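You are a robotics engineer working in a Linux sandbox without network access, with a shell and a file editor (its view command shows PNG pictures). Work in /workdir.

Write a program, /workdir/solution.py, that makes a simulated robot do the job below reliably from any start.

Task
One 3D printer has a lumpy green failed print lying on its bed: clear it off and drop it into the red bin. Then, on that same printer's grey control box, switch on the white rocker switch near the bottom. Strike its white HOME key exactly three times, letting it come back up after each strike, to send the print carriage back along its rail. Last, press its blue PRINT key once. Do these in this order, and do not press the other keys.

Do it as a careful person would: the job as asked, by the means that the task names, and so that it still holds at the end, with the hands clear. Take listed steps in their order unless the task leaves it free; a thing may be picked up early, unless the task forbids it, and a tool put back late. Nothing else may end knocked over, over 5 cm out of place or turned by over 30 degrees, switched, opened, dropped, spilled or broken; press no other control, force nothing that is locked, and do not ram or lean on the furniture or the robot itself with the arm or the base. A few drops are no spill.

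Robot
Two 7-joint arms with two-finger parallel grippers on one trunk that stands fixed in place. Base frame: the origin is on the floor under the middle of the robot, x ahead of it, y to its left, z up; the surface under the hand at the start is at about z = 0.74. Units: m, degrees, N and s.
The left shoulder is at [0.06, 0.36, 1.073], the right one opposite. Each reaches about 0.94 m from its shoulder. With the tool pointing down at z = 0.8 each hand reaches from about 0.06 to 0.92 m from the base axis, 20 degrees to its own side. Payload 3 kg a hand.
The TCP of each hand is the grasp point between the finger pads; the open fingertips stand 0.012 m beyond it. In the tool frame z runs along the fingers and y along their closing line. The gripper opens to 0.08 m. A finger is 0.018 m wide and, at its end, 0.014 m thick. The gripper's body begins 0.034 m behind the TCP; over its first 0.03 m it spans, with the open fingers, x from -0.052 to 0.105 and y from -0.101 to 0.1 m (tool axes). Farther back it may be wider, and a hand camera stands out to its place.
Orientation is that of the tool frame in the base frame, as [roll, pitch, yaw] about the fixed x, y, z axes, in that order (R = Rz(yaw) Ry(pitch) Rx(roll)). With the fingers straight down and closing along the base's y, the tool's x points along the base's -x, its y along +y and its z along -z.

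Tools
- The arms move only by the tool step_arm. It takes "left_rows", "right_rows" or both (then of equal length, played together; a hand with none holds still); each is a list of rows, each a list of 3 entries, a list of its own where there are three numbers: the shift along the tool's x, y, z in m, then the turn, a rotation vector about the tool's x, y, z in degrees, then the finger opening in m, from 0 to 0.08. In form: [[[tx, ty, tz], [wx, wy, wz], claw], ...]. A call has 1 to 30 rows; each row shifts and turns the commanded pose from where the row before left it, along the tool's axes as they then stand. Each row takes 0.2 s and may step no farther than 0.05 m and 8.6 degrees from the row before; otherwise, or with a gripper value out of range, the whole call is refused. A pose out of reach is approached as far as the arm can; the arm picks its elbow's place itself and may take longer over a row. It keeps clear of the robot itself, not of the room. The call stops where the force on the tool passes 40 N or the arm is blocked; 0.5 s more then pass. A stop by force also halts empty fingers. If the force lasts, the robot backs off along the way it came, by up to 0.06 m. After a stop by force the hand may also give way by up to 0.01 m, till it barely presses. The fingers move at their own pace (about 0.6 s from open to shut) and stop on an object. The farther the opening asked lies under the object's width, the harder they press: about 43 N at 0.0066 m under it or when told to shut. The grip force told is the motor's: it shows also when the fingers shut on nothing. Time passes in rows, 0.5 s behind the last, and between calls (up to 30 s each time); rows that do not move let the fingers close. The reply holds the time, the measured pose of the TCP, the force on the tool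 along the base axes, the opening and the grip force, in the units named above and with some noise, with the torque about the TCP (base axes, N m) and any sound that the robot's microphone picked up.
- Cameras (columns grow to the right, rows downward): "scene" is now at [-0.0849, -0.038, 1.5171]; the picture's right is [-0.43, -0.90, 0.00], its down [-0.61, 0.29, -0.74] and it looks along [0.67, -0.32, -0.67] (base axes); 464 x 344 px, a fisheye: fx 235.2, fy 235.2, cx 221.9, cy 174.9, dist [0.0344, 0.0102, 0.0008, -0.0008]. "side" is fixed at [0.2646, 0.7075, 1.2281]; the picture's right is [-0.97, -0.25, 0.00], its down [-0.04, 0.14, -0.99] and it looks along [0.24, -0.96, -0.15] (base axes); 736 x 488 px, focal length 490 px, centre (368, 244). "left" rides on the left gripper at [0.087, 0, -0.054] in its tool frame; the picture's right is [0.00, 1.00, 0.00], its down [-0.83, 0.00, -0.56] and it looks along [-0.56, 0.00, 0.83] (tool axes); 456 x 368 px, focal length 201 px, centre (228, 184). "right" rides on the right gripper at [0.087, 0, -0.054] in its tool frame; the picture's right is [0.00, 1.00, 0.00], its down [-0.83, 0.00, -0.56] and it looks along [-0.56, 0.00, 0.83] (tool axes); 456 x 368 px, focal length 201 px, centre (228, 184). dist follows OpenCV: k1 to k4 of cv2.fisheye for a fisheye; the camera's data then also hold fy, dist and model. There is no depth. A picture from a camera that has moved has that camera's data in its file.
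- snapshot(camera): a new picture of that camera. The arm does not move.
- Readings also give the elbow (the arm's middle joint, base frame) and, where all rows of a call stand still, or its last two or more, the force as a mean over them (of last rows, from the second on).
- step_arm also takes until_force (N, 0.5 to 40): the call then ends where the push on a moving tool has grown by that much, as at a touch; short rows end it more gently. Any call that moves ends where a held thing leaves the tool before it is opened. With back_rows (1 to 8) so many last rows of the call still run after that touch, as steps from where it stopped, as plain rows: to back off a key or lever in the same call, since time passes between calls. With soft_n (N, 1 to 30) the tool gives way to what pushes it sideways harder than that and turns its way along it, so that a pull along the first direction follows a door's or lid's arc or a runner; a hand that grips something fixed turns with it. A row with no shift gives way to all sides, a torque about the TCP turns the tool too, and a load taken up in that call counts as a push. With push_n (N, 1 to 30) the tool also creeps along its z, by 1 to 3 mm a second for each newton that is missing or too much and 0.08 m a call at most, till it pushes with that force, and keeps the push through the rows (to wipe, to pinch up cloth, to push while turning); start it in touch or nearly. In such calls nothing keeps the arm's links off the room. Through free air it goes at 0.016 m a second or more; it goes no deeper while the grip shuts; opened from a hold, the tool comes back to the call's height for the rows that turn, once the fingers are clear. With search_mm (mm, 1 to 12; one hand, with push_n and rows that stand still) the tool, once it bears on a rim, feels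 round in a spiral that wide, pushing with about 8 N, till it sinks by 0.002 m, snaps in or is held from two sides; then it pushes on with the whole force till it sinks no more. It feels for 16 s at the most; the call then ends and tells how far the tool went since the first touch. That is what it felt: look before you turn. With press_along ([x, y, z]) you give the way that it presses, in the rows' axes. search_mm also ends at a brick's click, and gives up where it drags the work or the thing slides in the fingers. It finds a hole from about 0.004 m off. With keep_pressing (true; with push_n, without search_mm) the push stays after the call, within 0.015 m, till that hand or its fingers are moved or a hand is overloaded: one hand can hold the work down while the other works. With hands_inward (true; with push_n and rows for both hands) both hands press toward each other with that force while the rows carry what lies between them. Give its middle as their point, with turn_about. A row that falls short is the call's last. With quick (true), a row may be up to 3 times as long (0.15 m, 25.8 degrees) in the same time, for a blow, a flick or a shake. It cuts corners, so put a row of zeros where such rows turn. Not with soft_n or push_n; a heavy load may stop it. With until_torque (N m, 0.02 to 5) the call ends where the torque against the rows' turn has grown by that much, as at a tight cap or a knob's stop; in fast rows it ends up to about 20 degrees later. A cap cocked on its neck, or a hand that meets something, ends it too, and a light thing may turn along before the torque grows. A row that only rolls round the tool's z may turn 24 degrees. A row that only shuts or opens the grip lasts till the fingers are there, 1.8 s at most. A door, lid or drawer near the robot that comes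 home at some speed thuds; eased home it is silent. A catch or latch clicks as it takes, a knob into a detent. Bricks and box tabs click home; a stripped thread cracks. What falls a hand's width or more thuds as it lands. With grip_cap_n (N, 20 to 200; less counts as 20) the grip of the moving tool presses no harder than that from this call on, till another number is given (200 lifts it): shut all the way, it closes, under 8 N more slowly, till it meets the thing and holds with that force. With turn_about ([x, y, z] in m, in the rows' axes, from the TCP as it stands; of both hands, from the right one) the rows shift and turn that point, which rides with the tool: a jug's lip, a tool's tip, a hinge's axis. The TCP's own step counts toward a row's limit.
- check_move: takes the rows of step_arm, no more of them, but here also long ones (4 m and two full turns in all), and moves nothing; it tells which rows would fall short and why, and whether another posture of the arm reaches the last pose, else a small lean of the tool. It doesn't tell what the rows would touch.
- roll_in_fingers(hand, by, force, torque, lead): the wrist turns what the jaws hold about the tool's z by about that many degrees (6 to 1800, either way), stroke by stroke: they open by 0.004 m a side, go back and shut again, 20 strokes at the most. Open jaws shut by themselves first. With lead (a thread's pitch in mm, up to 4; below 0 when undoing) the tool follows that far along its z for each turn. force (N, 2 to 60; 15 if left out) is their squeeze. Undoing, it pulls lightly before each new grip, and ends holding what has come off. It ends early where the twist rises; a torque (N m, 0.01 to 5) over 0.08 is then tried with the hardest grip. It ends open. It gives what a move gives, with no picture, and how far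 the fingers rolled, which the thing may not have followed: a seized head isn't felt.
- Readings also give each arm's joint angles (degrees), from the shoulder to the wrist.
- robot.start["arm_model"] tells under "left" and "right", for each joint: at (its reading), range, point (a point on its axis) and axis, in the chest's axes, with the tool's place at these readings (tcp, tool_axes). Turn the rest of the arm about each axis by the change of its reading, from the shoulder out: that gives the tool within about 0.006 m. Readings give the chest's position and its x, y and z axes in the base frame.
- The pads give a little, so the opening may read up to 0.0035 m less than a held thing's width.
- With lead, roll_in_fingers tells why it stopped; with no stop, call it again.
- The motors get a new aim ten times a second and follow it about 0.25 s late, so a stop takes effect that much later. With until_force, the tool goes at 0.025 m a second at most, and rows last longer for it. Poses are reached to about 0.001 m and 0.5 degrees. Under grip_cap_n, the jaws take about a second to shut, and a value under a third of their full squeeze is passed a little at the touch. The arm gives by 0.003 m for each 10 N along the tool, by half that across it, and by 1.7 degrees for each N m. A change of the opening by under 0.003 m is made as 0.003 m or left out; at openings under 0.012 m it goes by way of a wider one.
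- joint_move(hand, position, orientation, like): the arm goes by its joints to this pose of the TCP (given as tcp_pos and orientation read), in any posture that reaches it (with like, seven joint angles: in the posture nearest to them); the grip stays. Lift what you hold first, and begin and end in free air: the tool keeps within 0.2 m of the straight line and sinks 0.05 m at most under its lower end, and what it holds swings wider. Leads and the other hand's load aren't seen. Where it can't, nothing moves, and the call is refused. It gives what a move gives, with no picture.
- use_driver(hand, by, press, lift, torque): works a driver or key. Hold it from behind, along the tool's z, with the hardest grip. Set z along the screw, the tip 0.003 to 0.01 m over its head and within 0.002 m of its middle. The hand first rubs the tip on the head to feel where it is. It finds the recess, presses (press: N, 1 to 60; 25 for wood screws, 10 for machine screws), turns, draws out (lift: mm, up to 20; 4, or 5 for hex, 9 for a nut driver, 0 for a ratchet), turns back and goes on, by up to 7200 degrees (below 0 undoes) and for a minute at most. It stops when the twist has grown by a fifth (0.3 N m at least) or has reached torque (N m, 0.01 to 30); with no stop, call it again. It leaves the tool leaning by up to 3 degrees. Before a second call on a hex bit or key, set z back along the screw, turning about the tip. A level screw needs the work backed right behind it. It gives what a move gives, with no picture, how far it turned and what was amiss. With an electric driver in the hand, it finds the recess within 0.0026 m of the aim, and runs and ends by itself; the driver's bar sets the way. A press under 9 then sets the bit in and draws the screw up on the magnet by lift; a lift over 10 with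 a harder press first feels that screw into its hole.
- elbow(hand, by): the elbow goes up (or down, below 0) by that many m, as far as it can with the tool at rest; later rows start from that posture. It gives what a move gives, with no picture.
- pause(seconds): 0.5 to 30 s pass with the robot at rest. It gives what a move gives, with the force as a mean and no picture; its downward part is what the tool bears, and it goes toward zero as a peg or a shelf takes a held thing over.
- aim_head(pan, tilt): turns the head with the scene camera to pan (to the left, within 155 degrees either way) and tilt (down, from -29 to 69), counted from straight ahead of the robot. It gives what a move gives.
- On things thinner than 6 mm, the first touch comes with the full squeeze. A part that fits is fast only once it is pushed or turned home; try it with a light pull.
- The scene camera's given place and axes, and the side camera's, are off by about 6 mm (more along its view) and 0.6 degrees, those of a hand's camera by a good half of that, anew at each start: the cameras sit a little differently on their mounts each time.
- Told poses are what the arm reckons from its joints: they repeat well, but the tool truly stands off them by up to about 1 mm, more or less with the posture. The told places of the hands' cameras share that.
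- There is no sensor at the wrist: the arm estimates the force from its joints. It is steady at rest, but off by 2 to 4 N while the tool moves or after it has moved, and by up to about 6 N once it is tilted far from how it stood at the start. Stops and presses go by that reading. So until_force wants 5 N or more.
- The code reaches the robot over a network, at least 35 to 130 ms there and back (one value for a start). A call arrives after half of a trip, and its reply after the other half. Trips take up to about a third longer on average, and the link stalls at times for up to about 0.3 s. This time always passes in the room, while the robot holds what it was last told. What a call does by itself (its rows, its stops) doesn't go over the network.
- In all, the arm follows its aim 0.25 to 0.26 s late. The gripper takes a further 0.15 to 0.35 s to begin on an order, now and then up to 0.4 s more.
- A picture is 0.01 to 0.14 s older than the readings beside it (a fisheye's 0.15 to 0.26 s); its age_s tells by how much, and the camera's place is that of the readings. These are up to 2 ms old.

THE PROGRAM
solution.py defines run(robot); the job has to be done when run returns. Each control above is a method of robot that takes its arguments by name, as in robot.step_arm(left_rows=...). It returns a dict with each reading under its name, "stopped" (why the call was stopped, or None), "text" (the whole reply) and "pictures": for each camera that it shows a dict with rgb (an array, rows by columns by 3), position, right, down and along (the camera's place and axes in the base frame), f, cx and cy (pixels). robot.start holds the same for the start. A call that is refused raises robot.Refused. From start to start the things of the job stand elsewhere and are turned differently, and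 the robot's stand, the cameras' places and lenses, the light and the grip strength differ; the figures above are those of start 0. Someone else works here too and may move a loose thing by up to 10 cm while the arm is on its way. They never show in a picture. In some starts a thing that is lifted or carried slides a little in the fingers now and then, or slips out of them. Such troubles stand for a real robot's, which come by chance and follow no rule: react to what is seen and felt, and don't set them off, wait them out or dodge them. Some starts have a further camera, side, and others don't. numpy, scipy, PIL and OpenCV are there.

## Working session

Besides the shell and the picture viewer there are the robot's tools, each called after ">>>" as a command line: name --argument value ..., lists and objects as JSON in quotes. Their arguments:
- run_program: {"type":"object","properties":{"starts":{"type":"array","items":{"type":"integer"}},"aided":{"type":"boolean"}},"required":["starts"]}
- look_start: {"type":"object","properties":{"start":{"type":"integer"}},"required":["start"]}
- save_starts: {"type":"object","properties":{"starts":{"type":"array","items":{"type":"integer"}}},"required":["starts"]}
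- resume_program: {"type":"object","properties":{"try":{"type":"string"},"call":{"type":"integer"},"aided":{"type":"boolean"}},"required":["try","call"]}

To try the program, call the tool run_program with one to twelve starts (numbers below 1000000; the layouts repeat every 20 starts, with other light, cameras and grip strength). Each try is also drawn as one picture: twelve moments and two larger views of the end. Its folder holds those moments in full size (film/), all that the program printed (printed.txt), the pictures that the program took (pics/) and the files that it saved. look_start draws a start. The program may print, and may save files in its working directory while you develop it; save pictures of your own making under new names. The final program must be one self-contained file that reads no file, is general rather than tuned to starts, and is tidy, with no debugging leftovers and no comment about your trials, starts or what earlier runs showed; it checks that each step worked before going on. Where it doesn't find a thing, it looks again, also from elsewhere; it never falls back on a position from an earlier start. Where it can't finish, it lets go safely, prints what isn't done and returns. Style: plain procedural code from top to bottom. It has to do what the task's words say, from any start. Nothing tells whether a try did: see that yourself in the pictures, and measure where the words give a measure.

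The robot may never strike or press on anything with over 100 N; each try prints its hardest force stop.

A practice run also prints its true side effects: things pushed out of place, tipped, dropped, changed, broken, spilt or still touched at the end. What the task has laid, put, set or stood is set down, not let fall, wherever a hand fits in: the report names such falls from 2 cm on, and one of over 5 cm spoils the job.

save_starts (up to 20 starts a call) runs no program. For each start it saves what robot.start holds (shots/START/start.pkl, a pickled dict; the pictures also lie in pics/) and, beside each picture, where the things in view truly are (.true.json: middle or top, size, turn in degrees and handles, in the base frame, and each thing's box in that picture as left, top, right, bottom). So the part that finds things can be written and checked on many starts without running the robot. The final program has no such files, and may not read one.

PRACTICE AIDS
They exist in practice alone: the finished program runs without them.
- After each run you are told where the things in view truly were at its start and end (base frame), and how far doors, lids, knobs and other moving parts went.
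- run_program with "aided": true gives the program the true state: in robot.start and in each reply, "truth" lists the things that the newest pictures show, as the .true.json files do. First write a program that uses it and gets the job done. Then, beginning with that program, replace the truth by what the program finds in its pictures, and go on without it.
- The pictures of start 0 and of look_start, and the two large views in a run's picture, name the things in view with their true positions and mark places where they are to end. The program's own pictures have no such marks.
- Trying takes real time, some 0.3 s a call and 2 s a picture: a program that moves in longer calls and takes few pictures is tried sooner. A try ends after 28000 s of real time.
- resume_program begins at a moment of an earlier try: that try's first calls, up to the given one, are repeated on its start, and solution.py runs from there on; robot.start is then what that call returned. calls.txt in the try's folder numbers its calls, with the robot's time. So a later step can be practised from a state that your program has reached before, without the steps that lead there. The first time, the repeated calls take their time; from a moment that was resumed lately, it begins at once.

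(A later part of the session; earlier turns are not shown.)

View /workdir/v/b.png

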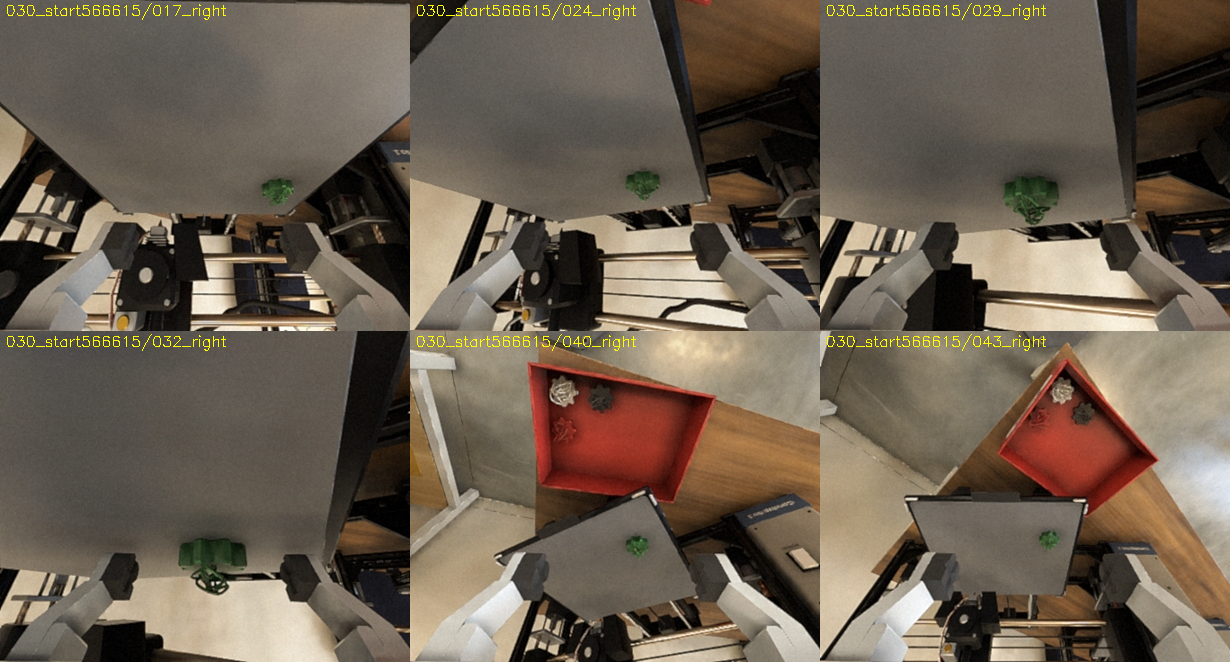

